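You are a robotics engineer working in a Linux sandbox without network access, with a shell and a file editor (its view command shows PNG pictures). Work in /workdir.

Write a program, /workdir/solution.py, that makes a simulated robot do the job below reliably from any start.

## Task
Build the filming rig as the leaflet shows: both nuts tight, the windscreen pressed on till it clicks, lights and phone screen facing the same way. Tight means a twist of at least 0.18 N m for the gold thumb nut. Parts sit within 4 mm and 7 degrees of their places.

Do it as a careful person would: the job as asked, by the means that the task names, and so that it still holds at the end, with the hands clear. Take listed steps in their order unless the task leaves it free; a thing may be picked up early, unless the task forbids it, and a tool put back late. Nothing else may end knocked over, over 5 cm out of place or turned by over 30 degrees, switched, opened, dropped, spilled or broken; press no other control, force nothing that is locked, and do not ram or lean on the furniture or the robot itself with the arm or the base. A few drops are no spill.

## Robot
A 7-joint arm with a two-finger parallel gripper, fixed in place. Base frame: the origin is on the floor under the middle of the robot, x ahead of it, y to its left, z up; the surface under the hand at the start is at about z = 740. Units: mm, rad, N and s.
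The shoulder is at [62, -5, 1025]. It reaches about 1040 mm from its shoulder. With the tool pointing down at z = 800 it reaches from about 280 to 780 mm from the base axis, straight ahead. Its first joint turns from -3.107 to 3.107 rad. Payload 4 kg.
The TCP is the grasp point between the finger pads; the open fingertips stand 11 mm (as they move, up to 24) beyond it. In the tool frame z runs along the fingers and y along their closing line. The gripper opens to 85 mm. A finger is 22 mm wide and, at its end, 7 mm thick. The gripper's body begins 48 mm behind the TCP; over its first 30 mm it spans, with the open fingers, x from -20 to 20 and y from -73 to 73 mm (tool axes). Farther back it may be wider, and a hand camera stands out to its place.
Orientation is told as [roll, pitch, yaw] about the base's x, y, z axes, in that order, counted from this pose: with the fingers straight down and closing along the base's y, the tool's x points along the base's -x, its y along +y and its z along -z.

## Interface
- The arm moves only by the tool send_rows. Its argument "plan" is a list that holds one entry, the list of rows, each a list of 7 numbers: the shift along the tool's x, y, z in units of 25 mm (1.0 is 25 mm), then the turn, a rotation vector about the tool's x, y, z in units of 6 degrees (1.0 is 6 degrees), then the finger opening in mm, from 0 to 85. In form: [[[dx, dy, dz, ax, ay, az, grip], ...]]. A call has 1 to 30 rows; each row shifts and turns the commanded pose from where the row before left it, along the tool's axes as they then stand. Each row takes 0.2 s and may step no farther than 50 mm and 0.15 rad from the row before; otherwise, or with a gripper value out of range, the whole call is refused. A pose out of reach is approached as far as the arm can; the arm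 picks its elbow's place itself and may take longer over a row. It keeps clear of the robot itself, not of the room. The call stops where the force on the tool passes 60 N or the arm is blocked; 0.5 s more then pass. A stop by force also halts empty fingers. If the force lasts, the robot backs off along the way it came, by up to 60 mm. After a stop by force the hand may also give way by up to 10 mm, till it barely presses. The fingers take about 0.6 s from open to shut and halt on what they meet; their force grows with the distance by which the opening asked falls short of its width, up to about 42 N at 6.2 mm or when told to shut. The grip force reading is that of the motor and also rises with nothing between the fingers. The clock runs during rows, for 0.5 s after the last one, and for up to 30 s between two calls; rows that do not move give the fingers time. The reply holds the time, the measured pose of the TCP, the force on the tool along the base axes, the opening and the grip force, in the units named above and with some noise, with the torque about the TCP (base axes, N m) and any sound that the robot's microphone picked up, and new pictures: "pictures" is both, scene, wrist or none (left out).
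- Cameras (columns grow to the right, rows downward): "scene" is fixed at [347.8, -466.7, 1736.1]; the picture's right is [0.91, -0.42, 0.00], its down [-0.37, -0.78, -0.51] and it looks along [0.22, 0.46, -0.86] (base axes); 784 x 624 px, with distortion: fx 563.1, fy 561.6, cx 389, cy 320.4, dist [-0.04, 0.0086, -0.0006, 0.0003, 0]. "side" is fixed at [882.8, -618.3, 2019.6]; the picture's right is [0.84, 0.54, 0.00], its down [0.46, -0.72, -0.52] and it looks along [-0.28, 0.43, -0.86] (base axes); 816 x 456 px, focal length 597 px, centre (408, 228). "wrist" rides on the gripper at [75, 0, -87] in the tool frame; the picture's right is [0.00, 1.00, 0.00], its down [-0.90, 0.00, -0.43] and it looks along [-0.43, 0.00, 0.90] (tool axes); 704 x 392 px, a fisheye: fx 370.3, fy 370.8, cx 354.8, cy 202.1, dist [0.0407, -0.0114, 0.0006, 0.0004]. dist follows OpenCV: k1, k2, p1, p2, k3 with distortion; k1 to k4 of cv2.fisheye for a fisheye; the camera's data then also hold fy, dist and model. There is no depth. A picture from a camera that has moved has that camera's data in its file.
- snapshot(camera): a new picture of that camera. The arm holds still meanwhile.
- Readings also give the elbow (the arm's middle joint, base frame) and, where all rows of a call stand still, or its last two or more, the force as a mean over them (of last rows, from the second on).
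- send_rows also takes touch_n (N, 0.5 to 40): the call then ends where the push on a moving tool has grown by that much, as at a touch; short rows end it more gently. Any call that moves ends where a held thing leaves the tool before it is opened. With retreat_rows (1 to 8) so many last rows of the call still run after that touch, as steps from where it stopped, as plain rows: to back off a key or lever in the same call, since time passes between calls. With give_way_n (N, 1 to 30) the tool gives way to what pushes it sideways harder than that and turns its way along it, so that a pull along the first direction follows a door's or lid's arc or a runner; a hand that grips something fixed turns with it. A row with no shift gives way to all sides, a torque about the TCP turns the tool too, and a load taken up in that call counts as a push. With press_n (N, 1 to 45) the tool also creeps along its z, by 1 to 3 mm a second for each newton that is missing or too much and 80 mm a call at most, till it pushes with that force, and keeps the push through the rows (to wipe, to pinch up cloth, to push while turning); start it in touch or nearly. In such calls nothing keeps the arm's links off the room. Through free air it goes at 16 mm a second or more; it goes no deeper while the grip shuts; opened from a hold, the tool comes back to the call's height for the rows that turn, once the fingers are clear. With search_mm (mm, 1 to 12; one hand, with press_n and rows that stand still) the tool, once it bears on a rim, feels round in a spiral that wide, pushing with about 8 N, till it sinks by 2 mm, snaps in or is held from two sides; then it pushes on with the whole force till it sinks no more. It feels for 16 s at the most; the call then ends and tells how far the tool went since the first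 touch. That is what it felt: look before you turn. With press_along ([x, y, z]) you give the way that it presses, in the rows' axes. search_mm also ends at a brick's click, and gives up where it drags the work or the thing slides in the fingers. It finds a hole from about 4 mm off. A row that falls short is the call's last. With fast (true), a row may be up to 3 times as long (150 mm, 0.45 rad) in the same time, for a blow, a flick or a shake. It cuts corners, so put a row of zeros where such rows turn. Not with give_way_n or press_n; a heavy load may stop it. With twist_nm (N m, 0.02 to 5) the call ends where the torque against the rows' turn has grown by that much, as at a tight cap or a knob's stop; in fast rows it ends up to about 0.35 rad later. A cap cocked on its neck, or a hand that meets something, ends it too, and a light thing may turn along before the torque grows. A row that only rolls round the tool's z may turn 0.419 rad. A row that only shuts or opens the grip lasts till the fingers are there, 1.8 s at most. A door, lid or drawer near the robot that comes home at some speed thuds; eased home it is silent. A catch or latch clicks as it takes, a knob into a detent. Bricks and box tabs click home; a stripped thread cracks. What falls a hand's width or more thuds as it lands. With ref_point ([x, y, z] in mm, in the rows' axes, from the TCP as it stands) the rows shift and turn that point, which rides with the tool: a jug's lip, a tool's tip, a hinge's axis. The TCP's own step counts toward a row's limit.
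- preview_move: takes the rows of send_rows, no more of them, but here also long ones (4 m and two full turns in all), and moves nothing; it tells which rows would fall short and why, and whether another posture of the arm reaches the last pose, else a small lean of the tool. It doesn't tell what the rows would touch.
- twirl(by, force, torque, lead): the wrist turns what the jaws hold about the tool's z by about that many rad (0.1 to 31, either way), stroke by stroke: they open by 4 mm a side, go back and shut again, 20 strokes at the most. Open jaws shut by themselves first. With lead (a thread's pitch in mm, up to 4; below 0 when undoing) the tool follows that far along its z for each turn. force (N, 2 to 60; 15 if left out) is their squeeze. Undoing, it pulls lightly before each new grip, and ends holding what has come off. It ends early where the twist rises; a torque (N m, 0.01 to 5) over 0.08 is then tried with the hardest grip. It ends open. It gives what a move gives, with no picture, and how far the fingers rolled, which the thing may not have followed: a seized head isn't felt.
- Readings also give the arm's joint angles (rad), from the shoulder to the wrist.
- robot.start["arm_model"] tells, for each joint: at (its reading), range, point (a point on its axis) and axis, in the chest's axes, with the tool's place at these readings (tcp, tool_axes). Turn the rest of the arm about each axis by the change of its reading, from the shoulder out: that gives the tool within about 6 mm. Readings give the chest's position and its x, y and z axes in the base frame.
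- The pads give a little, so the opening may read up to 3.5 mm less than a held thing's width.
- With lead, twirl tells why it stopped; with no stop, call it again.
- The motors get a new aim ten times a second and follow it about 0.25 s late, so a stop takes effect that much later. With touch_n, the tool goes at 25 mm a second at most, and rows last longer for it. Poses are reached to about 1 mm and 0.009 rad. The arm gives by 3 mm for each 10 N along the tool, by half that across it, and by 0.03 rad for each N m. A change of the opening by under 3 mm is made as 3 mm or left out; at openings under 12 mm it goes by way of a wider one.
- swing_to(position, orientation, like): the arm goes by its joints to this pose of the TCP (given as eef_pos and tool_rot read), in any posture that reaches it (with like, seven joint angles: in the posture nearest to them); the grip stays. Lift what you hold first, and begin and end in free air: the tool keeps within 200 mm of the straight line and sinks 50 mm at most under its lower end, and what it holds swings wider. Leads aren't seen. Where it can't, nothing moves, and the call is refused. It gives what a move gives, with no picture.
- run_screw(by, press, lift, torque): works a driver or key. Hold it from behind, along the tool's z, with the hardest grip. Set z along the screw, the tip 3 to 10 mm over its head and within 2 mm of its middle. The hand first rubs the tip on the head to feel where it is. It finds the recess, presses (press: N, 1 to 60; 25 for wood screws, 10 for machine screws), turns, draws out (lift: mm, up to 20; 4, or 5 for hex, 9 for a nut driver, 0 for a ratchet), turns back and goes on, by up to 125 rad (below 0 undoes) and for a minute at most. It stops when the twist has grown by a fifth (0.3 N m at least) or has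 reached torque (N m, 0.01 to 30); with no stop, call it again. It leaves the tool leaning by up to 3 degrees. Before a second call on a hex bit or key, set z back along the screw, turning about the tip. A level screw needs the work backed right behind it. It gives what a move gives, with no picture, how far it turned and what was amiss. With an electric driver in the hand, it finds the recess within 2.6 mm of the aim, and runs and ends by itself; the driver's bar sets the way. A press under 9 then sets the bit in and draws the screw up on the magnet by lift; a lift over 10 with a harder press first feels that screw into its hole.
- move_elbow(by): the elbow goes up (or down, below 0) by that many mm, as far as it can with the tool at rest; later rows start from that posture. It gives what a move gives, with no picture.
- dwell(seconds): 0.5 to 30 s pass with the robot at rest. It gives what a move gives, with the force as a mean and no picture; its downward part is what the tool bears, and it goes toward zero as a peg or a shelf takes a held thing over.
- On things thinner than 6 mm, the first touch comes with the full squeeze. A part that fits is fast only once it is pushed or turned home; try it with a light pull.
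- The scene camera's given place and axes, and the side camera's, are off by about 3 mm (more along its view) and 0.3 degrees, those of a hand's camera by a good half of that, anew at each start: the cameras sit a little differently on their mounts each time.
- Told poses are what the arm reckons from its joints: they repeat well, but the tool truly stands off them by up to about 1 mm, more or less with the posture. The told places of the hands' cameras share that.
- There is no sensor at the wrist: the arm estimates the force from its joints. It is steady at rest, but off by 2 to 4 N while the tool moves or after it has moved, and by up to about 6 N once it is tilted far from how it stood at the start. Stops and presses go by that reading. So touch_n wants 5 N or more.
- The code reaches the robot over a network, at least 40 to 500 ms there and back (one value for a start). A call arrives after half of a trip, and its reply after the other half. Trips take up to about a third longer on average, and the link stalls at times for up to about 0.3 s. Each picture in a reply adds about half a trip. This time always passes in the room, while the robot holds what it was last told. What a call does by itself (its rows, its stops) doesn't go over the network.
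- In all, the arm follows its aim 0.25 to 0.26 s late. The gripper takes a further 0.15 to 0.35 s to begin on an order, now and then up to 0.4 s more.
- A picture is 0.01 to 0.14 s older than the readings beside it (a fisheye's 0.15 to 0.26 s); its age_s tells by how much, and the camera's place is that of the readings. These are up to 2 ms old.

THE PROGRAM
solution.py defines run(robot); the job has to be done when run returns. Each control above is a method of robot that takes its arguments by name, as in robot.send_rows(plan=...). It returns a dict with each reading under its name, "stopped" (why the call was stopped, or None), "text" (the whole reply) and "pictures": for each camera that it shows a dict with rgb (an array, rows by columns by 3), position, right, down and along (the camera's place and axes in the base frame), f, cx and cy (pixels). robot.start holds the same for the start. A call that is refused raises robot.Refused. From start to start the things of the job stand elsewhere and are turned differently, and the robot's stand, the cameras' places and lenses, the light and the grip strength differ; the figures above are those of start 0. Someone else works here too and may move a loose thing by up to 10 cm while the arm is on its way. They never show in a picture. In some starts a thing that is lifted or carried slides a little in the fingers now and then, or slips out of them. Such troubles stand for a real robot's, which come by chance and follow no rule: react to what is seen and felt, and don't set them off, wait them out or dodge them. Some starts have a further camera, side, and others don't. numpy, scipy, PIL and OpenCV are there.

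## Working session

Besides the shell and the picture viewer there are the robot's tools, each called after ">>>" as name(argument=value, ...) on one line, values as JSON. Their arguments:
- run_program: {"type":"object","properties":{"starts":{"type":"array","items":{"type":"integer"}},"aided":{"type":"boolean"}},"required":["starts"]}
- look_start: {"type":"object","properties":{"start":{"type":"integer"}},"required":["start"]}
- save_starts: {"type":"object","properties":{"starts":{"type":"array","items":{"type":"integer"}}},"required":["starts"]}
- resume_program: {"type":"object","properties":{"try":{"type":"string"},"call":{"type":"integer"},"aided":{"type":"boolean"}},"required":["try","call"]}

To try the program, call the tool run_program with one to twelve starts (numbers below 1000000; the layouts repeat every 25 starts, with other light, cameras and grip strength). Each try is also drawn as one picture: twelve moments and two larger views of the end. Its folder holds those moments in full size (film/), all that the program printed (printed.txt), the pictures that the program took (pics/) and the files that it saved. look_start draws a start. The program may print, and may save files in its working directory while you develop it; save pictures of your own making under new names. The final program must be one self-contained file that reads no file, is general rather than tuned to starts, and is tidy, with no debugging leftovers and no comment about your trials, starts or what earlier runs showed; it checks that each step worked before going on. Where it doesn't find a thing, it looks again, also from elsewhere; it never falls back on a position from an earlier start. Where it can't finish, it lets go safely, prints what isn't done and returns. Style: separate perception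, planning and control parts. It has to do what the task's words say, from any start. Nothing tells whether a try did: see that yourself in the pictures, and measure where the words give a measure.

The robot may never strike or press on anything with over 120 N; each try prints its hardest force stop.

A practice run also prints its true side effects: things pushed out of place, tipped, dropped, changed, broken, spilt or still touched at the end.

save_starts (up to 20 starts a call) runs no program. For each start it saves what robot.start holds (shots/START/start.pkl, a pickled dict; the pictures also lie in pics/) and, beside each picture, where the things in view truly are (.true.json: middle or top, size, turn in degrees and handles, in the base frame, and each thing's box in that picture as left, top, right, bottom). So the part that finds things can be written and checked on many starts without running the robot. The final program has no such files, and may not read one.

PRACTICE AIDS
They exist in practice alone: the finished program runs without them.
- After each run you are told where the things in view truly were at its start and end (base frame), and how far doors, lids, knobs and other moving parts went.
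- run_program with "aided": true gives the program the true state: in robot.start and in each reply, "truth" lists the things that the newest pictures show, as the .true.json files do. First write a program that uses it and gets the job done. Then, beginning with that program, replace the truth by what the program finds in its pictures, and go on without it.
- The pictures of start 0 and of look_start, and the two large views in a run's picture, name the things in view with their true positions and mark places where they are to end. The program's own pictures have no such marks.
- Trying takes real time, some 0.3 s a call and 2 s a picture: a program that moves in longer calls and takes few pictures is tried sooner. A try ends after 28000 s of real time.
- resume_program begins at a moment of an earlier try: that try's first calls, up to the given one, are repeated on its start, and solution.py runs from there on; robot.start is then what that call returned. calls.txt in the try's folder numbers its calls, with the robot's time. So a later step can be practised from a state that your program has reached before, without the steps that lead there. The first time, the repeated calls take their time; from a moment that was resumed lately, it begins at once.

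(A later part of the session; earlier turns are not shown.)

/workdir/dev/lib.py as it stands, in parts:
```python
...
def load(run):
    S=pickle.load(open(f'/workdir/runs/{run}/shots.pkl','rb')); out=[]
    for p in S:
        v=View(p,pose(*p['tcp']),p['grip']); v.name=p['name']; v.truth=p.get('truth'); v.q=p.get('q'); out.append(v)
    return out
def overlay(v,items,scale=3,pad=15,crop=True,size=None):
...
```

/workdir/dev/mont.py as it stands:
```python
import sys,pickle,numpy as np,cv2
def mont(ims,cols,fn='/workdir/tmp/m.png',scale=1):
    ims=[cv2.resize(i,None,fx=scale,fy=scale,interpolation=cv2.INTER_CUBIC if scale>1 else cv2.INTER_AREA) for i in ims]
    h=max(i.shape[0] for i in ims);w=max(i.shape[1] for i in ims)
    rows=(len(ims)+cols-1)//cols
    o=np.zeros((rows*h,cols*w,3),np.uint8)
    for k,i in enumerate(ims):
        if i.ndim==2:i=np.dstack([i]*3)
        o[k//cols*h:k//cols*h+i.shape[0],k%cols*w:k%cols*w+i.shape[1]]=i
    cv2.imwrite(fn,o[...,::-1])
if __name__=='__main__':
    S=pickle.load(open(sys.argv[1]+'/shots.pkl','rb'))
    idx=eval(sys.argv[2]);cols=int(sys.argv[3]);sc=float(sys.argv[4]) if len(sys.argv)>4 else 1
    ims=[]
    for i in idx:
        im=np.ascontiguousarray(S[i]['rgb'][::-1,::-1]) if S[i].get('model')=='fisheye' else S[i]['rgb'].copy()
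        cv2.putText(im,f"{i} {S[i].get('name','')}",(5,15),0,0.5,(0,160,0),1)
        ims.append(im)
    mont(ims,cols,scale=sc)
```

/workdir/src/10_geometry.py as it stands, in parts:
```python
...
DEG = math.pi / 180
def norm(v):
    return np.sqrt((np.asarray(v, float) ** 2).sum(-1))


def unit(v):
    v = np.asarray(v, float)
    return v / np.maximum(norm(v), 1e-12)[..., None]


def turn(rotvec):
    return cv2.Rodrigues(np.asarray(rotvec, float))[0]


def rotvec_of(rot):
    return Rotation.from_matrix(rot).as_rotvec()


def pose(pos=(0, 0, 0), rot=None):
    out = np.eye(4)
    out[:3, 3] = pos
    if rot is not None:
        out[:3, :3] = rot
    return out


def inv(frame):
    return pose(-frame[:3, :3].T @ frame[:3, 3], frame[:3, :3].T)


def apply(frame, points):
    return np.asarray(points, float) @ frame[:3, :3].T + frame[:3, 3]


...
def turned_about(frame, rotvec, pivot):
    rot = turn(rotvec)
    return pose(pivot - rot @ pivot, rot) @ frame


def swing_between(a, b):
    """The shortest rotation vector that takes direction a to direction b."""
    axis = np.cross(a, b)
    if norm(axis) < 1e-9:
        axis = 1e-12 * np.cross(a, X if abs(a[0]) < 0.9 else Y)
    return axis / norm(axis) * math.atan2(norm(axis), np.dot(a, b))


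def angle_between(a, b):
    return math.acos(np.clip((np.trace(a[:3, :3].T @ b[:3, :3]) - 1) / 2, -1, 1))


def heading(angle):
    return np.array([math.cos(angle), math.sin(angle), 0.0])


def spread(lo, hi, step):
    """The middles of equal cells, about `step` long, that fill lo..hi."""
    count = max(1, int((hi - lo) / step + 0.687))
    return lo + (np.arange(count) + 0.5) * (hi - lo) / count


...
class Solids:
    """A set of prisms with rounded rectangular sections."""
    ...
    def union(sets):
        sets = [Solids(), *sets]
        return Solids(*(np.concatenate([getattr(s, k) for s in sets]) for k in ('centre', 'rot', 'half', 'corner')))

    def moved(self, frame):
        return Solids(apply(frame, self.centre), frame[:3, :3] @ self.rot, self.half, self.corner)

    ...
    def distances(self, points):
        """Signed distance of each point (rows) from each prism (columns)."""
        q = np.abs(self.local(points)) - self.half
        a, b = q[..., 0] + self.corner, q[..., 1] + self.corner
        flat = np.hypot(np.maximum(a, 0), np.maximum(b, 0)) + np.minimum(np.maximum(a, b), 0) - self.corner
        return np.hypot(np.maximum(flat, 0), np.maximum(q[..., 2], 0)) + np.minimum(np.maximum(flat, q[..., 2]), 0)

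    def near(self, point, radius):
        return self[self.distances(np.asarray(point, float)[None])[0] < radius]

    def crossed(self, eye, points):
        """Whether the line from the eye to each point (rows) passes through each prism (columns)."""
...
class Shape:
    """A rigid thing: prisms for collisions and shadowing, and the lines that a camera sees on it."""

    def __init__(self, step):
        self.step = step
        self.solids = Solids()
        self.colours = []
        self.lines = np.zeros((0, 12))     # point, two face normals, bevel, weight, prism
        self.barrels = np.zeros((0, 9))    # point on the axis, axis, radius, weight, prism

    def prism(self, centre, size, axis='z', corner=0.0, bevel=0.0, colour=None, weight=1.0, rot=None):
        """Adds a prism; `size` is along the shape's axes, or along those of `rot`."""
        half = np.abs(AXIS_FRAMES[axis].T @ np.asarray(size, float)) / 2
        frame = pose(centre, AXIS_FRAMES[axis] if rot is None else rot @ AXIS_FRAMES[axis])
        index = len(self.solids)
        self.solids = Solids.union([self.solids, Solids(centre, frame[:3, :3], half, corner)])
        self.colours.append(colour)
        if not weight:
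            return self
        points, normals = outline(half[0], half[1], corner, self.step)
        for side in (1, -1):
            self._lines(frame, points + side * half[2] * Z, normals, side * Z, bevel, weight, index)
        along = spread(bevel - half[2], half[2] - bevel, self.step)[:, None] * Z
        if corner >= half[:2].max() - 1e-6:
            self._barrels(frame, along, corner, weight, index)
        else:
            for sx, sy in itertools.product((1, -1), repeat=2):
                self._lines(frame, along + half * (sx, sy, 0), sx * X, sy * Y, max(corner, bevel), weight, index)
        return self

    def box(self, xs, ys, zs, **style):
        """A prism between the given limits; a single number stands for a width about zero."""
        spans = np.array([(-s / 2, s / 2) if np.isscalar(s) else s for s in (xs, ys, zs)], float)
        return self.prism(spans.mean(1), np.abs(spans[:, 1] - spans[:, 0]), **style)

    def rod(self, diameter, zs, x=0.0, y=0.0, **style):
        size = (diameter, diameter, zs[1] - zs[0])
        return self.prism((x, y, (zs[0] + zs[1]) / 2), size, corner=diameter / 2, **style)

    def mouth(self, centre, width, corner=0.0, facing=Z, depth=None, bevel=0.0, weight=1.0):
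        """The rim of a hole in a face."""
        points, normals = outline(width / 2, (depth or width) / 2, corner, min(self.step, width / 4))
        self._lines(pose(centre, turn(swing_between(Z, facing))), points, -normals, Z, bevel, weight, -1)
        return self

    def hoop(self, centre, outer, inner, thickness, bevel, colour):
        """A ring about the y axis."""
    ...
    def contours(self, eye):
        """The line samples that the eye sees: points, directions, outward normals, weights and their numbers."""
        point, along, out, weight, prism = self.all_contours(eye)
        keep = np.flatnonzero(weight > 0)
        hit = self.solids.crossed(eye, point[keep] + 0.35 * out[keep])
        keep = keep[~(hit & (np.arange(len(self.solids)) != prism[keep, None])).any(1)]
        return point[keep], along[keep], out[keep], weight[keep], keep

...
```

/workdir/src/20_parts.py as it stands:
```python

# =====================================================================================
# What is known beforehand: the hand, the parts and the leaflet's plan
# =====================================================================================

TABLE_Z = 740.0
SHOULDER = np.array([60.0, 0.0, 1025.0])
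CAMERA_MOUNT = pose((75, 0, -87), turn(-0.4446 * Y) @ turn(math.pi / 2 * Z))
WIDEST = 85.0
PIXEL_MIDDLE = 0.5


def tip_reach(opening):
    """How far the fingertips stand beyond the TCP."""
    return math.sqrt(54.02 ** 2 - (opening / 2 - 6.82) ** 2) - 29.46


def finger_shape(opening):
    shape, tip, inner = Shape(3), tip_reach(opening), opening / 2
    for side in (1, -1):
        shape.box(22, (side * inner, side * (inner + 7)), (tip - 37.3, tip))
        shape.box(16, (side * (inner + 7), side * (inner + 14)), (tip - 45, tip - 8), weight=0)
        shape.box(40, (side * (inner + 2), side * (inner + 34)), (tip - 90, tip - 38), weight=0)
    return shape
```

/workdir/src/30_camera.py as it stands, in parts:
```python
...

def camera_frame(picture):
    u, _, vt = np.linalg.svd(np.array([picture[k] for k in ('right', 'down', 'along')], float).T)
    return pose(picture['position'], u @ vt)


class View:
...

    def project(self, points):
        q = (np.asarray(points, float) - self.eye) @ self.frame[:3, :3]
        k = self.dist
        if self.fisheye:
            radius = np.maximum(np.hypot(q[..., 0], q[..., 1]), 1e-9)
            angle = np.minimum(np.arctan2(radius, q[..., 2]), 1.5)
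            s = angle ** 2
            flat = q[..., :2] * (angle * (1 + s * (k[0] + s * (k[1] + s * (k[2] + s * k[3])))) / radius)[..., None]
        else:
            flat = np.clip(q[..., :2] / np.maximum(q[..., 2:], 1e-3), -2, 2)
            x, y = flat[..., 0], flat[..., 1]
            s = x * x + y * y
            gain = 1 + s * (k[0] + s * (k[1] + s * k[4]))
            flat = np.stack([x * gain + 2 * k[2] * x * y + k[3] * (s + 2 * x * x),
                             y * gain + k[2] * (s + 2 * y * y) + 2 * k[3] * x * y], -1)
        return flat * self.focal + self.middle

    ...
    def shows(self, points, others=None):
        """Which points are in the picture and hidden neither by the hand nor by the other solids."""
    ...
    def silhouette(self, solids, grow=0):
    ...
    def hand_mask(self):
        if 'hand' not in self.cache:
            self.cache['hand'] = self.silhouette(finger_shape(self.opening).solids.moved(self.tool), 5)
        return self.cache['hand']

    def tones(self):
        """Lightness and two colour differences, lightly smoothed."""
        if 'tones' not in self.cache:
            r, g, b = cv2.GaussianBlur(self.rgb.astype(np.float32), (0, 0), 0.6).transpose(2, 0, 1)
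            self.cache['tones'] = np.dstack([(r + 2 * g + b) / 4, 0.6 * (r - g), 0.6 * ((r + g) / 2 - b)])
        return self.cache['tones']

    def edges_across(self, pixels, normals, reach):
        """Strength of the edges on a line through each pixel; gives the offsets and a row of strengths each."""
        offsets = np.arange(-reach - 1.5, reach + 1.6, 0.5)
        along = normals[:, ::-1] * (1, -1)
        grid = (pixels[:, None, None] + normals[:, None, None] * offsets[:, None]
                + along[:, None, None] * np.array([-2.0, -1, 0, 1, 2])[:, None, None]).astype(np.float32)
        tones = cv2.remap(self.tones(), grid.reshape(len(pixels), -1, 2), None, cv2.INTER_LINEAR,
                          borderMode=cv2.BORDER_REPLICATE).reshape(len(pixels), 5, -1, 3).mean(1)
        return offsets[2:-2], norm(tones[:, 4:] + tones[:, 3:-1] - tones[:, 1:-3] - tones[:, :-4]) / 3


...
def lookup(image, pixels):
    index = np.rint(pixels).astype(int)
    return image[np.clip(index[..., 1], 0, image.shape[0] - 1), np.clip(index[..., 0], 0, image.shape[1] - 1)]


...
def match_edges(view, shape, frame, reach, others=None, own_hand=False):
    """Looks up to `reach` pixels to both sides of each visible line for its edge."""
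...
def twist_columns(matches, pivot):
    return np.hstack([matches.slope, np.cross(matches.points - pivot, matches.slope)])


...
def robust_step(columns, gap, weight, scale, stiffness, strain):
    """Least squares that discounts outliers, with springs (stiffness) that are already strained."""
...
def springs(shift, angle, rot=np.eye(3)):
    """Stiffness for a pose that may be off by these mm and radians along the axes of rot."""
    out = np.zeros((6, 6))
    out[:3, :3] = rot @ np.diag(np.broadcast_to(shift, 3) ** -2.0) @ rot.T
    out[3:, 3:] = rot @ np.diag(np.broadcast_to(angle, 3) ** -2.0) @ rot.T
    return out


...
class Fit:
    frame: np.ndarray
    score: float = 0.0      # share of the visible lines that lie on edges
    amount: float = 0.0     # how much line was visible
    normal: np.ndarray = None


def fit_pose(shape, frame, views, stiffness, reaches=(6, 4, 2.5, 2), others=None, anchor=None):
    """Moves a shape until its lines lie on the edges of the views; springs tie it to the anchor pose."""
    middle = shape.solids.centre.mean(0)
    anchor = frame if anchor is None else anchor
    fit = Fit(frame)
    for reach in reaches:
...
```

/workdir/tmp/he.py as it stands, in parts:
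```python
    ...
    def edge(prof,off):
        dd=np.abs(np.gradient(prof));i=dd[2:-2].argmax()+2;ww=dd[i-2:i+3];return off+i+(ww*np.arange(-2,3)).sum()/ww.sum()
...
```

View /workdir/tmp/m.png

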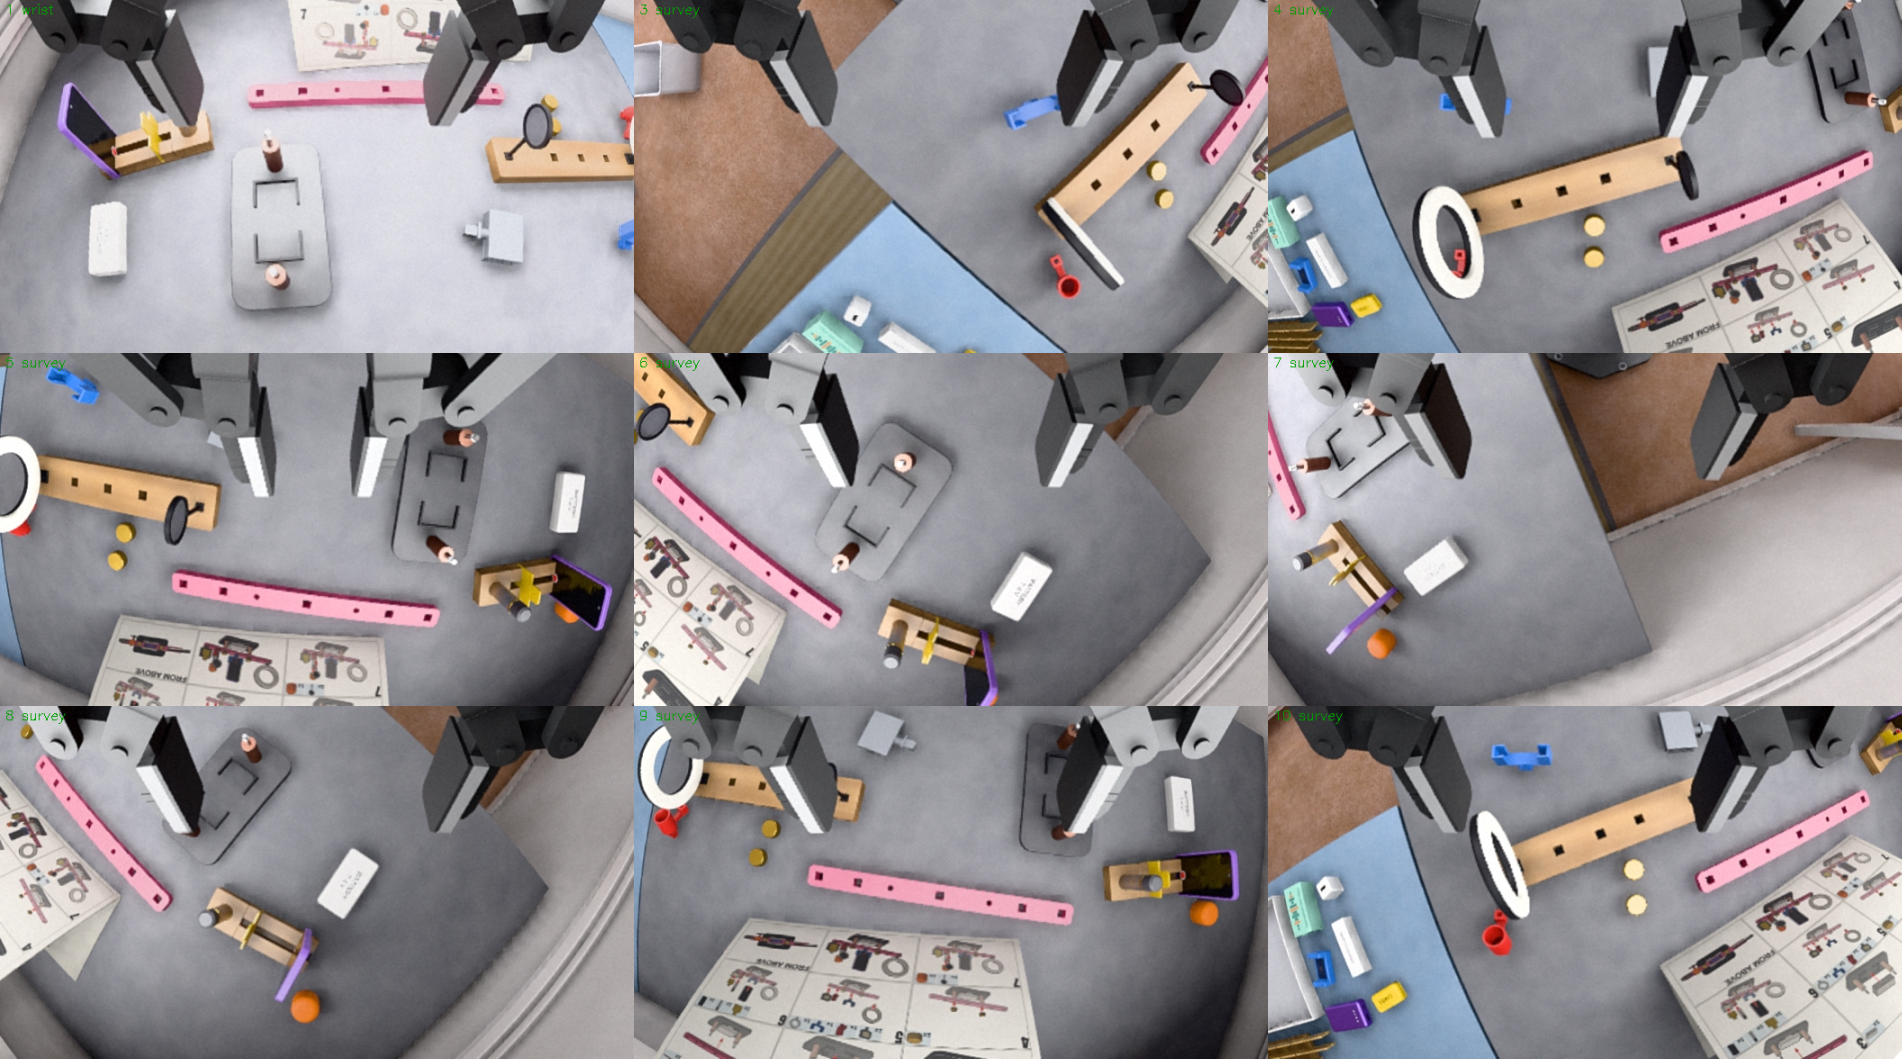

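```bash
cd /workdir; cat >> src/20_parts.py <<'E'


def wrist_shape():
    """The hand behind the fingers, with its camera."""
    shape = Shape(20).box(42, 88, (-95, -48), weight=0).rod(80, (-170, -95), weight=0).rod(100, (-350, -170), weight=0)
    shape.box((66, 100), 34, (-116, -81), weight=0).box((30, 70), 34, (-122, -92), weight=0)
    return shape.box((30, 82), 92, (-162, -132), weight=0).box((-58, -30), 36, (-122, -78), weight=0)


@dataclass
class Hold:
    """A way to take a part: the fingers close along `axis` (None: any way across z) on the spot."""
    axis: np.ndarray
    width: float
    spot: tuple
    depths: tuple          # how far the fingertips may go beyond the spot, best first
    cost: float = 0.0


@dataclass(eq=False)
class Kind:
    """A sort of thing. Its frame has z up and the front toward -y when it sits in the rig."""
    name: str
    shape: Shape
    turns: int = 1                                   # it looks the same so many times in a turn about z; 0: round
    downs: tuple = (-Z,)                             # its directions that may point down when it lies on the table
    holds: tuple = ()
    faces: dict = field(default_factory=dict)        # colours of the front (-1) and back (1), if they differ

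    def __post_init__(self):
        corners = self.shape.skin(25)[0]
        self.middle, self.size = (corners.max(0) + corners.min(0)) / 2, np.ptp(corners, axis=0)
        self.radius = norm(corners - self.middle).max()
        self.skin, self.normals, prisms = self.shape.skin(max(4.0, self.radius / 14))
        self.paint = np.array([self.shape.colours[i] for i in prisms], dtype='U8')
        for side, colour in self.faces.items():
            self.paint[self.normals[:, 1] * side > 0.95] = colour

    def resting(self, down, place=(0, 0), yaw=0.0):
        """Its pose when it lies on the table with its middle over the place."""
        rot = turn(yaw * Z) @ turn(swing_between(unit(down), -Z))
        x, y, _ = rot @ self.middle
        return pose((place[0] - x, place[1] - y, TABLE_Z - (self.skin @ rot[2]).min()), rot)


def pegged(colour, neck_top):
    shape = Shape(3, colour).box(12, 12, (-15, 1), bevel=1).box(20, 20, (0, 3.7), bevel=0.5)
    return shape.rod(12, (3.7, neck_top))


def base_shape():
    shape = Shape(5, 'grey').box(200, 110, (0, PLATE_TOP), corner=20, bevel=1)
    for side in (1, -1):
        shape.rod(20, (PLATE_TOP, POST_TOP), x=side * POST_X, bevel=0.5, colour='copper', weight=2)
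        shape.rod(7.7, (POST_TOP, STUD_TOP), x=side * POST_X, bevel=1)
        shape.box((side * 46, side * 49), 54, (PLATE_TOP, BAY_TOP))
        for flank in (1, -1):
            shape.box((side * 16, side * 49), (flank * 24, flank * 27), (PLATE_TOP, BAY_TOP))
    return shape


def bar_shape():
    shape = Shape(6, 'pink').box(390, 30, (0, BAR_TOP), corner=8.4, bevel=0.5)
    for x in (0, 118, -118, 178, -178):
        shape.mouth((x, 0, BAR_TOP), 12.1)
    for x in (POST_X, -POST_X):
        shape.mouth((x, 0, BAR_TOP), 8.4, 4.2)
    return shape


def cradle_shape():
    shape = pegged('blue', 18).box(77, 18, (18, 22), bevel=0.3)
    for side in (1, -1):
        shape.box((side * 34.5, side * 38.5), 18, (18, 52), bevel=0.3)
        for flank in (1, -1):
            shape.box((side * 22.5, side * 38.5), (flank * 4.9, flank * 9), (18, 48), weight=0.5)
            shape.box((side * 22.5, side * 38.5), (flank * 7.4, flank * 9), (48, 52), weight=0.7)
    return shape


def fill_light_shape():
    shape = pegged('grey', 16).box(62, (-4.3, 8.8), (16, 66), bevel=1).box(62, (-11.6, -4.3), (16, 20), bevel=0.3)
    for side in (1, -1):
        shape.box((side * 22.5, side * 31), (-11.6, -8.8), (16, 60))
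        shape.box((side * 27.5, side * 31), (-11.6, -4.3), (16, 60), weight=0.5)
    return shape.mouth((0, -4.4, 42), 51, 0, -Y, depth=39)


def mount_shape():
    shape = pegged('red', 11.6).rod(32, (11.6, 46), bevel=0.3).mouth((0, 0, 46), 26.5, 13.25)
    shape.box(10, (-32.5, -14), (12, 19.5), bevel=0.3).box(15, (-47.5, -32.5), (12, 27.7), bevel=0.3)
    return shape.mouth((0, -40, 27.7), 6.4)


def pop_shield_shape():
    shape = Shape(3, 'dark').box(6, 6, (-14, 1), bevel=0.5).box(12, 12, (0, 2.5), bevel=0.3).rod(5.3, (2.5, 50))
    shape.prism((0, 0, 76), (54, 6, 54), 'y', 27, 1)
    for side in (1, -1):
        shape.mouth((0, 3 * side, 76), 45.8, 22.9, side * Y, weight=0.4)
    return shape


def peg_block_shape():
    shape = Shape(6, 'wood').box(310, 60, (0, 22), corner=5, bevel=0.5)
    for x in (-50, 8, 70):
        shape.mouth((x, 0, 22), 12.4)
    return shape


def leaflet_shape():
    shape = Shape(12, 'paper')
    for side in (1, -1):
        shape.prism((0, side * 48, 132.5), (420, 1, 282), rot=turn(side * 20 * DEG * X))
    return shape


PLATE_TOP, BAY_TOP, POST_X, POST_TOP, STUD_TOP, BAR_TOP = 12.5, 16.5, 70.0, 65.0, 91.0, 16.0

TABLE = Kind('table', Shape(25, 'grey').box(1200, 800, (0, 0.2)), 2)
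LEAFLET = Kind('leaflet', leaflet_shape(), 2)
PEG_BLOCK = Kind('peg block', peg_block_shape())
SLOTTED_BLOCK = Kind('slotted block', Shape(5, 'wood').box(162, 52, (0, 24), bevel=0.5), 2)
BASE = Kind('base', base_shape(), 2)
BATTERY = Kind('battery', Shape(4, 'white').box(90, 46, (0, 24), corner=4.5, bevel=4), 2, (-Z, Y),
               (Hold(Y, 46, (0, 0, 13), (7, 3, 0)), Hold(Z, 24, (0, 0, 12), (10, 4), 3)))
BAR = Kind('bar', bar_shape(), 2, (-Z,), (Hold(Y, 30, (0, 0, 8), (6, 4, 2, 0)),))
NUT = Kind('thumb nut', Shape(2.5, 'gold').rod(28, (0, 15), bevel=1.5).mouth((0, 0, 0), 9, 4.5, -Z), 0, (-Z, Z, X),
           (Hold(None, 28, (0, 0, 8), (5.5, 3.5, 1.5, -1.5)),))
RING_LIGHT = Kind('ring light', pegged('dark', 17).hoop(81 * Z, 130, 86, 18.4, 4.3, 'grey'), 1, (Y, -Y),
                  (Hold(Y, 18.4, (0, 0, 135), (14,)), Hold(X, 22, (54, 0, 81), (8, 3, -1), 3),
                   Hold(X, 22, (-54, 0, 81), (8, 3, -1), 3)), {-1: 'white', 1: 'dark'})
CRADLE = Kind('phone cradle', cradle_shape(), 2, (-Z, Y, Z, X, X - Z),
              (Hold(X, 77, (0, 0, 37), (12, 6, 2, -1)), Hold(Y, 18, (30, 0, 38), (10, 4), 2),
               Hold(Y, 18, (-30, 0, 38), (10, 4), 2)))
FILL_LIGHT = Kind('fill light', fill_light_shape(), 1, (-Y, Y, X, -X, Z, -Z),
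                  (Hold(X, 62, (0, 0, 42), (10, 5, 2, -1)), Hold(Y, 13.1, (0, 2.25, 50), (10, 4), 1),
                   Hold(Y, 20.4, (26, -1.4, 46), (12,), 2), Hold(Y, 20.4, (-26, -1.4, 46), (12,), 2)))
MOUNT = Kind('microphone mount', mount_shape(), 1, ((0, -0.53, -0.85), (1, -0.2, 0), (-1, -0.2, 0), Z, -Z),
             (Hold(X, 32, (0, 0, 32), (12, 7, 2)), Hold(Y, 32, (0, 0, 38), (8, 4, 0), 2)))
FILTER = Kind('light filter', Shape(3, 'yellow').box(54, 3, (0, 45), axis='y', corner=1)
              .box(23.5, 3, (38, 68), axis='y', corner=5), 2, (Y,),
              (Hold(Y, 3, (0, 0, 59), (8, 5, 2)), Hold(X, 23.5, (0, 0, 58), (6, 0, -4, -7), 4)))
MICROPHONE = Kind('microphone', Shape(3, 'any').rod(21.6, (0, 72)).rod(21.6, (72, 102), bevel=3.5, colour='dusk'), 0,
                  (-Z, X), (Hold(None, 21.6, (0, 0, 85), (12, 6, 1)),))
PHONE = Kind('phone', Shape(4, 'purple').box(68, 9, (0, 136), axis='y', corner=9, bevel=2)
             .mouth((0, -4.5, 68), 62.4, 6, -Y, depth=127), 1, (Y, -Y),
             (Hold(X, 68, (0, 0, 116), (14,)), Hold(Y, 9, (0, 0, 118), (14,), 0.5),
              Hold(X, 68, (0, 0, 80), (2, -1, -4), 3)), {-1: 'screen'})
POP_SHIELD = Kind('pop shield', pop_shield_shape(), 2, (Y + 0.03 * Z,),
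                  (Hold(Y, 6, (0, 0, 88), (12, 6)), Hold(X, 54, (0, 0, 76), (8, 1, -2, -5.5), 3)))
WINDSCREEN = Kind('windscreen', Shape(3, 'orange').rod(40, (0, 40), bevel=6).mouth((0, 0, 0), 22, 11, -Z), 0,
                  (-Z, Z, X), (Hold(None, 40, (0, 0, 24), (12, 8, 3)),))

# Where the blocks keep parts: the part, the block, and the place in the block's frame.
STORES = [(kind, PEG_BLOCK, (x, 0, 22)) for kind in (RING_LIGHT, POP_SHIELD) for x in (135, -135)]
STORES += [(kind, SLOTTED_BLOCK, (side * x, 0, 6))
           for kind, x in ((PHONE, 61), (FILTER, -9), (MICROPHONE, -55)) for side in (1, -1)]
E
python3 - <<'E'
p='/workdir/src/10_geometry.py';s=open(p).read()
s=s.replace('''    def __init__(self, step):
        self.step = step
''','''    def __init__(self, step, colour='any'):
        self.step, self.colour = step, colour
''').replace("self.colours.append(colour)","self.colours.append(colour or self.colour)")
open(p,'w').write(s.rstrip()+'\n\n')
p='/workdir/src/30_camera.py';s=open(p).read()
s=s.replace('''    def edges_across(''','''    def likeness(self, colour):
        """How much each pixel looks like the colour (0..1), with the grey table as the reference."""
        if 'hsv' not in self.cache:
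            rgb = cv2.GaussianBlur(self.rgb.astype(np.float32), (0, 0), 0.8) + 4
            some = rgb[::4, ::4][self.hand_mask()[::4, ::4] == 0]
            plain = some[(np.ptp(some, axis=1) < 0.2 * some.max(1)) & (some.max(1) > 50)]
            grey = np.median(plain, axis=0) if len(plain) > 200 else np.full(3, 150, np.float32)
            self.cache['hsv'] = cv2.cvtColor(rgb / grey, cv2.COLOR_RGB2HSV)
        if colour not in self.cache:
            hue, saturation, value = self.cache['hsv'].transpose(2, 0, 1)
            middle, width, (pale, rich), (dim, bright) = COLOURS[colour]
            terms = [(width - np.abs((hue - middle + 180) % 360 - 180)) / 8, (saturation - pale) / 0.08,
                     (rich - saturation) / 0.08, (value - dim) / 0.25, (bright - value) / 0.25]
            self.cache[colour] = np.clip(np.minimum.reduce(terms) + 0.5, 0, 1).astype(np.float16)
        return self.cache[colour]

    def edges_across(''').replace('''def camera_frame(''','''# Hue and its leeway in degrees, range of saturation, range of brightness against the table's.
COLOURS = {
    'pink': (340, 22, (0.1, 0.9), (0, 9)), 'blue': (215, 22, (0.3, 2), (0, 9)), 'red': (2, 15, (0.4, 2), (0, 9)),
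    'yellow': (52, 16, (0.3, 2), (0, 9)), 'orange': (26, 15, (0.55, 2), (0, 9)), 'purple': (268, 25, (0.2, 2), (0, 9)),
    'wood': (33, 16, (0.13, 0.9), (0, 9)), 'copper': (15, 25, (0.12, 2), (0, 9)), 'gold': (46, 18, (0.13, 2), (0, 9)),
    'white': (0, 999, (-1, 0.2), (0.9, 9)), 'paper': (0, 999, (-1, 0.3), (0.9, 9)), 'grey': (0, 999, (-1, 0.25), (-1, 9)),
    'dark': (0, 999, (-1, 2), (-1, 0.65)), 'dusk': (0, 999, (-1, 0.35), (-1, 0.9)),
    'screen': (88, 160, (-1, 2), (-1, 0.7)), 'any': (0, 999, (-1, 2), (-1, 9)),
}


def camera_frame(''')
open(p,'w').write(s)
E
cat > src/40_finding.py <<'E'

# =====================================================================================
# Perception: finding things
# =====================================================================================

LYING = springs((30, 30, 0.4), (0.006, 0.006, 0.5))
LOOSE = springs(15, 0.3)
STORED = springs((3, 3, 0.6), (0.02, 0.02, 0.04))


class Field:
    """Views laid over one another on level planes: edges and colours add up in the plane where they truly lie."""

    def __init__(self, views, low, high, cell, known):
        self.views, self.low, self.cell = views, np.asarray(low[:2], float), cell
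        self.shape = tuple(4 * np.ceil((high[:2] - self.low) / (4 * cell)).astype(int))
        self.usable, self.tones, self.levels = [], [], {}
        for view in views:
            usable = 1 - np.maximum(view.hand_mask(), view.silhouette(known, 1))
            self.usable.append(np.pad(usable[3:-3, 3:-3], 3))
            blur = 0.4 * cell * view.focal[0] / (view.eye[2] - TABLE_Z)
            self.tones.append(cv2.GaussianBlur(view.tones(), (0, 0), blur))

    def places(self, cells):
        return self.low + (np.asarray(cells) + 0.5) * self.cell

    def average(self, z, images, convert=lambda image: image):
        blocks = np.stack(np.meshgrid(*(np.arange(1.5, n, 4) for n in self.shape), indexing='ij'), -1)
        points = np.dstack([self.places(blocks), np.full(blocks.shape[:2], z)])
        total, count = 0, 0.25
        for view, usable, image in zip(self.views, self.usable, images):
            steep = (view.eye[2] - z) / norm(points - view.eye)
            grid = cv2.resize(np.dstack([view.project(points), steep]).astype(np.float32), self.shape[::-1])
            pixels = np.ascontiguousarray(grid[..., :2])
            weight = cv2.remap(usable, pixels, None, cv2.INTER_NEAREST) * np.maximum(grid[..., 2], 0)
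            flat = cv2.remap(image, pixels, None, cv2.INTER_LINEAR, borderMode=cv2.BORDER_REPLICATE)
            total, count = total + weight * convert(flat), count + weight
        return total / count

    def edges(self, z):
        if z not in self.levels:
            self.levels[z] = self.average(z, self.tones, edge_directions).astype(np.complex64).ravel()
        return self.levels[z]

    def colour(self, name, z):
        return self.average(z, [view.likeness(name).astype(np.float32) for view in self.views])


def edge_directions(tones):
    """Edges as complex numbers: the angle is twice that of the gradient, the size nears 1 for a clear edge."""
    gradient = (cv2.Sobel(tones, -1, 0, 1) + 1j * cv2.Sobel(tones, -1, 1, 0)) / 8
    doubled = gradient[..., 0] ** 2 + gradient[..., 1] ** 2 + gradient[..., 2] ** 2
    return doubled / (np.abs(doubled) + 9)


def level_lines(kind, frame, count=90):
    """Samples of the nearly level lines that a thing shows from above: points, directions and weights."""
    eyes = [(TABLE_Z + 450) * Z + 200 * heading(a) for a in spread(0, 2 * math.pi, 1.3)]
    seen = [kind.shape.contours(apply(inv(frame), eye)) for eye in eyes]
    points, along, weight = (np.concatenate([s[i] for s in seen]) for i in (0, 1, 3))
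    along = along @ frame[:3, :3].T
    total = np.cumsum(weight * (np.abs(along[:, 2]) < 0.7))
    chosen = np.searchsorted(total, spread(0, total[-1], total[-1] / count))
    return apply(frame, points[chosen]), along[chosen]


def lying_guesses(kind, down, plane, allowed, count):
    """The poses in which the thing's lines, with this side down, agree best with the field's edges."""
    frame = kind.resting(down)
    points, along = level_lines(kind, frame)
    levels = TABLE_Z + 2.5 * plane.cell * np.rint((points[:, 2] - TABLE_Z) / (2.5 * plane.cell))
    top = kind.normals @ frame[2, :3] > 0.5
    names, counts = np.unique(kind.paint[top], return_counts=True)
    skin = apply(frame, kind.skin[top & (kind.paint == names[counts.argmax()])])
    skin = skin[np.random.default_rng(0).integers(len(skin), size=40)]
    tint = plane.colour(names[counts.argmax()], skin[:, 2].mean())
    radius = norm(points[:, :2]).max() / plane.cell
    border = int(max(radius, norm(skin[:, :2]).max() / plane.cell)) + 2
    busy = np.abs(plane.edges(np.sort(levels)[len(levels) // 2])).reshape(plane.shape)
    promise = cv2.blur(tint, (border, border)) * cv2.blur(busy, (2 * border, 2 * border))
    stride = 1 if radius < 12 else 2
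    cells = np.mgrid[border:plane.shape[0] - border:stride, border:plane.shape[1] - border:stride].reshape(2, -1).T
    cells = cells[allowed(plane.places(cells))]
    if not len(cells):
        return []
    promise = promise[tuple(cells.T)]
    cells = cells[np.argsort(-promise)[:min(6000, (promise >= 0.15 * promise.max()).sum())]]
    flat = cells @ (plane.shape[1], 1)
    upright = abs(unit(down)[2]) > 0.99
    span = 2 * math.pi / (kind.turns or 1e3) if upright else 2 * math.pi
    yaws = spread(0, span, min(0.2, 2 / radius))
    scores = np.zeros((len(yaws), len(cells)), np.float32)
    for score, yaw in zip(scores, yaws):
        rot = turn(yaw * Z)[:2, :2]
        offsets, patch = (np.rint(p[:, :2] @ rot.T / plane.cell).astype(int) @ (plane.shape[1], 1) for p in (points, skin))
        wanted = (-np.exp(-2j * (np.arctan2(along[:, 1], along[:, 0]) + yaw))).astype(np.complex64)
        for z in np.unique(levels):
            score += (plane.edges(z)[flat[:, None] + offsets[levels == z]] @ wanted[levels == z]).real
        score *= tint.ravel()[flat[:, None] + patch].mean(1) / len(points)
    guesses = []
    for _ in range(count):
        row, column = np.unravel_index(scores.argmax(), scores.shape)
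        guesses.append((scores[row, column], kind.resting(down, plane.places(cells[column]), yaws[row])))
        apart = np.abs((yaws - yaws[row] + span / 2) % span - span / 2)
        scores[np.ix_(apart < 0.5, norm(cells - cells[column]) < max(4, 0.25 * radius))] = -1
    return guesses


def colour_agreement(kind, frame, views, others):
    """How well the visible surface has its colours (0..1); each colour counts about alike."""
    found = {}
    pick = np.random.default_rng(0).permutation(len(kind.skin))[:500]
    skin, normals, paint = kind.skin[pick], kind.normals[pick], kind.paint[pick]
    for view in views:
        eye = apply(inv(frame), view.eye)
        seen = (unit(eye - skin) * normals).sum(1) > 0.25
        seen[seen] = view.shows(apply(frame, skin[seen]), others)
        if seen.any():
            seen[seen] = ~kind.shape.solids.crossed(eye, skin[seen] + 1.5 * normals[seen]).any(1)
        for colour in np.unique(paint[seen]):
            pixels = view.project(apply(frame, skin[seen & (paint == colour)]))
            found.setdefault(colour, []).extend(lookup(view.likeness(colour), pixels).astype(float))
    weights = [math.sqrt(len(values)) for values in found.values()]
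    return float(np.average([np.mean(v) for v in found.values()], weights=weights)) if found else 0.0


def best_views(kind, frame, views, others, count):
    points = apply(frame, kind.skin[::max(1, len(kind.skin) // 25)])
    worth = [view.shows(points, others).mean() / norm(points.mean(0) - view.eye) for view in views]
    return [views[i] for i in np.argsort(worth)[::-1][:count] if worth[i] > 0]


def examine(kind, frame, views, others, stiffness, reaches=(6, 4, 2.5, 2), anchor=None):
    """Fits a thing from a guessed pose on, and rates the result by its edges and colours."""
    others = others.near(apply(frame, kind.middle), kind.radius + 150)
    views = best_views(kind, frame, views, others, 8 if kind.radius > 250 else 4)
    fit = fit_pose(kind.shape, frame, views, stiffness, reaches, others, anchor)
    fit.colour = colour_agreement(kind, fit.frame, views, others)
    return fit


def loosened(kind, fit, views, others):
    """A thing may lean on another: lets the fit tilt, and keeps that if it is clearly better."""
    middle = apply(fit.frame, kind.middle)
    starts = [turned_about(fit.frame, 0.25 * heading(a), middle) for a in spread(0, 2 * math.pi, math.pi / 3)]
    free = max((examine(kind, s, views, others, LOOSE, (8, 6, 4, 3, 2, 2)) for s in [fit.frame] + starts), key=rating)
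    return free if rating(free) > 1.15 * rating(fit) and angle_between(free.frame, fit.frame) > 4 * DEG else fit


def search(kind, plane, others, allowed, tries=14):
    """The best fit of a thing that lies somewhere in the field."""
    guesses = [lying_guesses(kind, down, plane, allowed, 8) for down in kind.downs]
    ranked = sorted(((score * 0.93 ** rank, frame) for some in guesses for rank, (score, frame) in enumerate(some)),
                    key=lambda guess: -guess[0])
    fits = []
    for score, frame in ranked[:tries]:
        if score > 0.4 * ranked[0][0]:
            reach = 2 * plane.cell * max(v.focal[0] / norm(v.eye - frame[:3, 3]) for v in plane.views)
            fits.append(examine(kind, frame, plane.views, others, LYING, (max(reach, 5), max(reach / 2, 4), 3, 2, 2)))
    return max(fits, key=rating, default=Fit(np.eye(4)))


def search_stores(kind, blocks, views, others):
    """The best fit of a part among the places where the blocks keep it."""
    yaws = np.arange(4 // (kind.turns or 4)) * math.pi / 2
    frames = [blocks[block] @ pose(place, turn(yaw * Z))
              for stored, block, place in STORES if stored is kind and block in blocks for yaw in yaws]
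    return max((examine(kind, frame, views, others, STORED) for frame in frames), key=rating, default=Fit(np.eye(4)))


def calibrated_mount(views):
    """How the hand camera truly sits against its told place, from the finger pads in its pictures."""
    error, stiffness = np.zeros(6), springs(2.0, 0.002)
    for reach in (9, 6, 4, 3, 2, 2):
        found = []
        for view in views:
            view.correct(pose(error[:3], turn(error[3:])))
            matches = match_edges(view, finger_shape(view.opening), view.tool, reach, own_hand=True)
            columns = -twist_columns(matches, view.eye).reshape(-1, 2, 3) @ view.frame[:3, :3]
            found.append((columns.reshape(-1, 6), matches.gap, matches.weight * matches.trust / len(views)))
        error += robust_step(*map(np.concatenate, zip(*found)), 0.4 * reach, stiffness, error)[0]
    return pose(error[:3], turn(error[3:]))
E
python3 - <<'E'
p='/workdir/src/30_camera.py';s=open(p).read()
s=s.replace('''    def project(self, points):''','''    def correct(self, mount_error):
        self.frame = self.told @ mount_error
        self.cache.pop('hand', None)

    def project(self, points):''').replace('''    normal: np.ndarray = None

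''','''    normal: np.ndarray = None
    colour: float = 0.0     # share of the visible surface that has its colour


def rating(fit):
    return fit.score * fit.colour * fit.amount / (fit.amount + 6)

''')
open(p,'w').write(s)
p='/workdir/src/20_parts.py';s=open(p).read()
s=s.replace('''        shape.box(22, (side * inner, side * (inner + 7)), (tip - 37.3, tip))
        shape.box(16, (side * (inner + 7), side * (inner + 14)), (tip - 45, tip - 8), weight=0)
''','''        shape.box(22, (side * inner, side * (inner + 1.4)), (tip - 37.3, tip), weight=0.3)
        shape.box(22, (side * (inner + 1.4), side * (inner + 7)), (tip - 37.3, tip))
        shape.box(16, (side * (inner + 7.1), side * (inner + 14)), (tip - 45, tip - 7), weight=0)
''')
open(p,'w').write(s)
E
cat > dev/det.py <<'E'
exec(open('/workdir/dev/lib.py').read())
NAMES={'base':'rig base','battery':'battery','bar':'rig bar','thumb nut':'nut','ring light':'ring light','phone cradle':'cradle','fill light':'fill','microphone mount':'mount','light filter':'filter','microphone':'pencil','phone':'purple phone','pop shield':'pop','windscreen':'windscreen','leaflet':'rig leaflet','peg block':'peg block','slotted block':'slotted','table':'xxx'}
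def truths(V):
    T={}
    for v in V:
        for t in v.truth or []: T[(t['name'],round(t['centre'][0]/20),round(t['centre'][1]/20))]=t
    return list(T.values())
def err(kind,frame,T):
    c=apply(frame,kind.middle); ts=[t for t in T if NAMES[kind.name] in t['name']]
    if not ts: return '   -'
    t=min(ts,key=lambda t:norm(t['centre']-c)); tilt=math.degrees(math.acos(min(1,frame[2,2])))
    yaw=math.degrees(math.atan2(frame[1,0],frame[0,0])); per=360/(kind.turns or 1e3)
    return '%4.1f y%.0f t%.0f'%(norm(t['centre']-c),(yaw-t['yaw']+per/2)%per-per/2,tilt-t['tilt'])
if __name__=='__main__':
  for run in sys.argv[1:]:
    A=load(run);T=truths(A);V=[v for v in A if v.fisheye];t0=time.time()
    M=calibrated_mount(V)
    for v in V:v.correct(M)
    print(run,M[:3,3],rotvec_of(M[:3,:3])/DEG)
    found=[];known=lambda:Solids.union([k.shape.solids.moved(f) for k,f in found])
    c=np.mean([v.eye for v in V],0);c=SHOULDER+unit((c-SHOULDER)*(1,1,0))*600
    f=search(TABLE,Field(V,c-1100,c+1100,8,Solids()),Solids(),lambda p:norm(p-c[:2])<400,4);table=f.frame
    print('  table',f.frame[:3,3],round(f.score,2),round(f.colour,2),'%.1fs'%(time.time()-t0))
    on=lambda p:(np.abs((p-table[:2,3])@table[:2,:2])<(600,400)).all(1)
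    P=apply(table,TABLE.skin);lo,hi=P.min(0),P.max(0);out=[]
    for kinds,cell,pad in (([BAR,PEG_BLOCK,SLOTTED_BLOCK,RING_LIGHT,POP_SHIELD,PHONE,FILTER,MICROPHONE,BASE,LEAFLET],4,200),([CRADLE,MOUNT,WINDSCREEN,NUT,NUT,BATTERY,FILL_LIGHT],2.5,40)):
        F=Field(V,lo-pad,hi+pad,cell,known())
        for k in kinds:
            t1=time.time();K=known()
            free=lambda p:on(p)&((K.distances(np.c_[p,np.full(len(p),745)]).min(1)>3) if len(K) else True)
            f=search_stores(k,dict(found),V,K) if any(s[0] is k for s in STORES) else search(k,F,K,free)
            if k is FILL_LIGHT: f=loosened(k,f,V,K)
            found.append((k,f.frame));out.append('%s %.2f/%.2f e%s %.0fs'%(k.name[-9:],f.score,f.colour,err(k,f.frame,T),time.time()-t1))
    print('  '+' | '.join(out),'total %.0fs'%(time.time()-t0))
    pickle.dump(([(k.name,f) for k,f in found],table,M),open(f'/workdir/tmp/det_{run}.pkl','wb'))
E
OMP_NUM_THREADS=1 python3 dev/det.py 009_start25 010_start12
```

```text
009_start25 [-0.56  1.3   0.56] [ 0.  0. -0.]
  table [631.33 133.55 740.04] 0.42 0.91 0.6s
  bar 0.83/1.00 e 1.9 y-0 t0 0s | peg block 0.83/0.93 e 0.7 y0 t0 0s | ted block 0.79/0.87 e 1.7 y-0 t0 0s | ing light 0.89/0.96 e 1.3 y0 t0 0s | op shield 0.79/0.62 e 1.2 y0 t0 0s | phone 0.83/0.69 e 1.7 y-0 t0 0s | ht filter 0.66/0.83 e 1.3 y-0 t0 0s | icrophone 0.75/0.73 e 1.1 y0 t0 0s | base 0.70/0.98 e 1.7 y0 t1 0s | leaflet 0.18/0.78 e147.4 y-1 t0 1s | ne cradle 0.70/0.95 e 1.3 y-0 t0 2s | one mount 0.66/0.94 e 1.0 y1 t-0 1s | indscreen 0.87/0.83 e 1.6 y-0 t0 2s | thumb nut 0.43/0.95 e 8.7 y-0 t90 2s | thumb nut 0.40/0.34 e312.0 y-0 t90 2s | battery 0.90/0.95 e 1.5 y-0 t0 1s | ill light 0.64/1.00 e 1.9 y0 t0 2s total 16s
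010_start12 [ 0.25 -0.72 -1.72] [0.01 0.   0.  ]
  table [699.02  88.04 740.54] 0.61 0.91 0.5s
  bar 0.41/0.63 e 4.3 y2 t0 0s | peg block 0.75/0.75 e 2.0 y-0 t0 0s | ted block 0.61/0.68 e 1.5 y0 t0 0s | ing light 0.90/0.98 e 2.8 y0 t0 0s | op shield 0.75/0.71 e 2.4 y-0 t0 0s | phone 0.72/0.52 e 3.7 y1 t0 0s | ht filter 0.52/0.88 e 2.3 y-0 t0 0s | icrophone 0.65/0.78 e 1.4 y0 t0 0s | base 0.68/0.97 e 2.2 y0 t1 1s | leaflet 0.19/0.86 e175.1 y-1 t1 1s | ne cradle 0.63/0.90 e 1.7 y1 t0 2s | one mount 0.69/0.79 e 2.0 y-0 t0 1s | indscreen 0.64/0.74 e 0.8 y-0 t0 2s | thumb nut 0.79/0.81 e 1.2 y-0 t0 2s | thumb nut 0.72/0.83 e 1.2 y0 t0 1s | battery 0.77/0.86 e 0.9 y-0 t0 1s | ill light 0.50/1.00 e 2.3 y0 t-0 2s total 15s
```

```bash
cd /workdir; cat > tmp/c1.py <<'E'
import sys;sys.argv=sys.argv[:1]
exec(open('/workdir/dev/det.py').read())
A=load('010_start48');T=truths(A);print([t for t in T if 'leaf' in t['name']])
ims=[]
for run,F in (('010_start48',flat(862,132,740,-92)),('010_start26',flat(862,19,740,-90))):
    A=load(run);V=[v for v in A if v.fisheye]
    for v in best_views(LEAFLET,F,V,None,8)[::2][:2]+[A[-1]]: ims.append(overlay(v,[(LEAFLET.shape,F)],size=600))
A=load('010_start12');V=[v for v in A if v.fisheye];F=flat(737,110,740,88)
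for v in best_views(BAR,F,V,None,3): ims.append(overlay(v,[(BAR.shape,F)],size=600))
mont(ims,3)
E
python3 tmp/c1.py
```

```text
[{'name': 'filming rig leaflet', 'centre': [862.0, 132.0, 873.0], 'size': [420.0, 193.0, 265.0], 'yaw': -92.0, 'tilt': 0, 'foot_top_z': [740.0, 1005.0]}]
```

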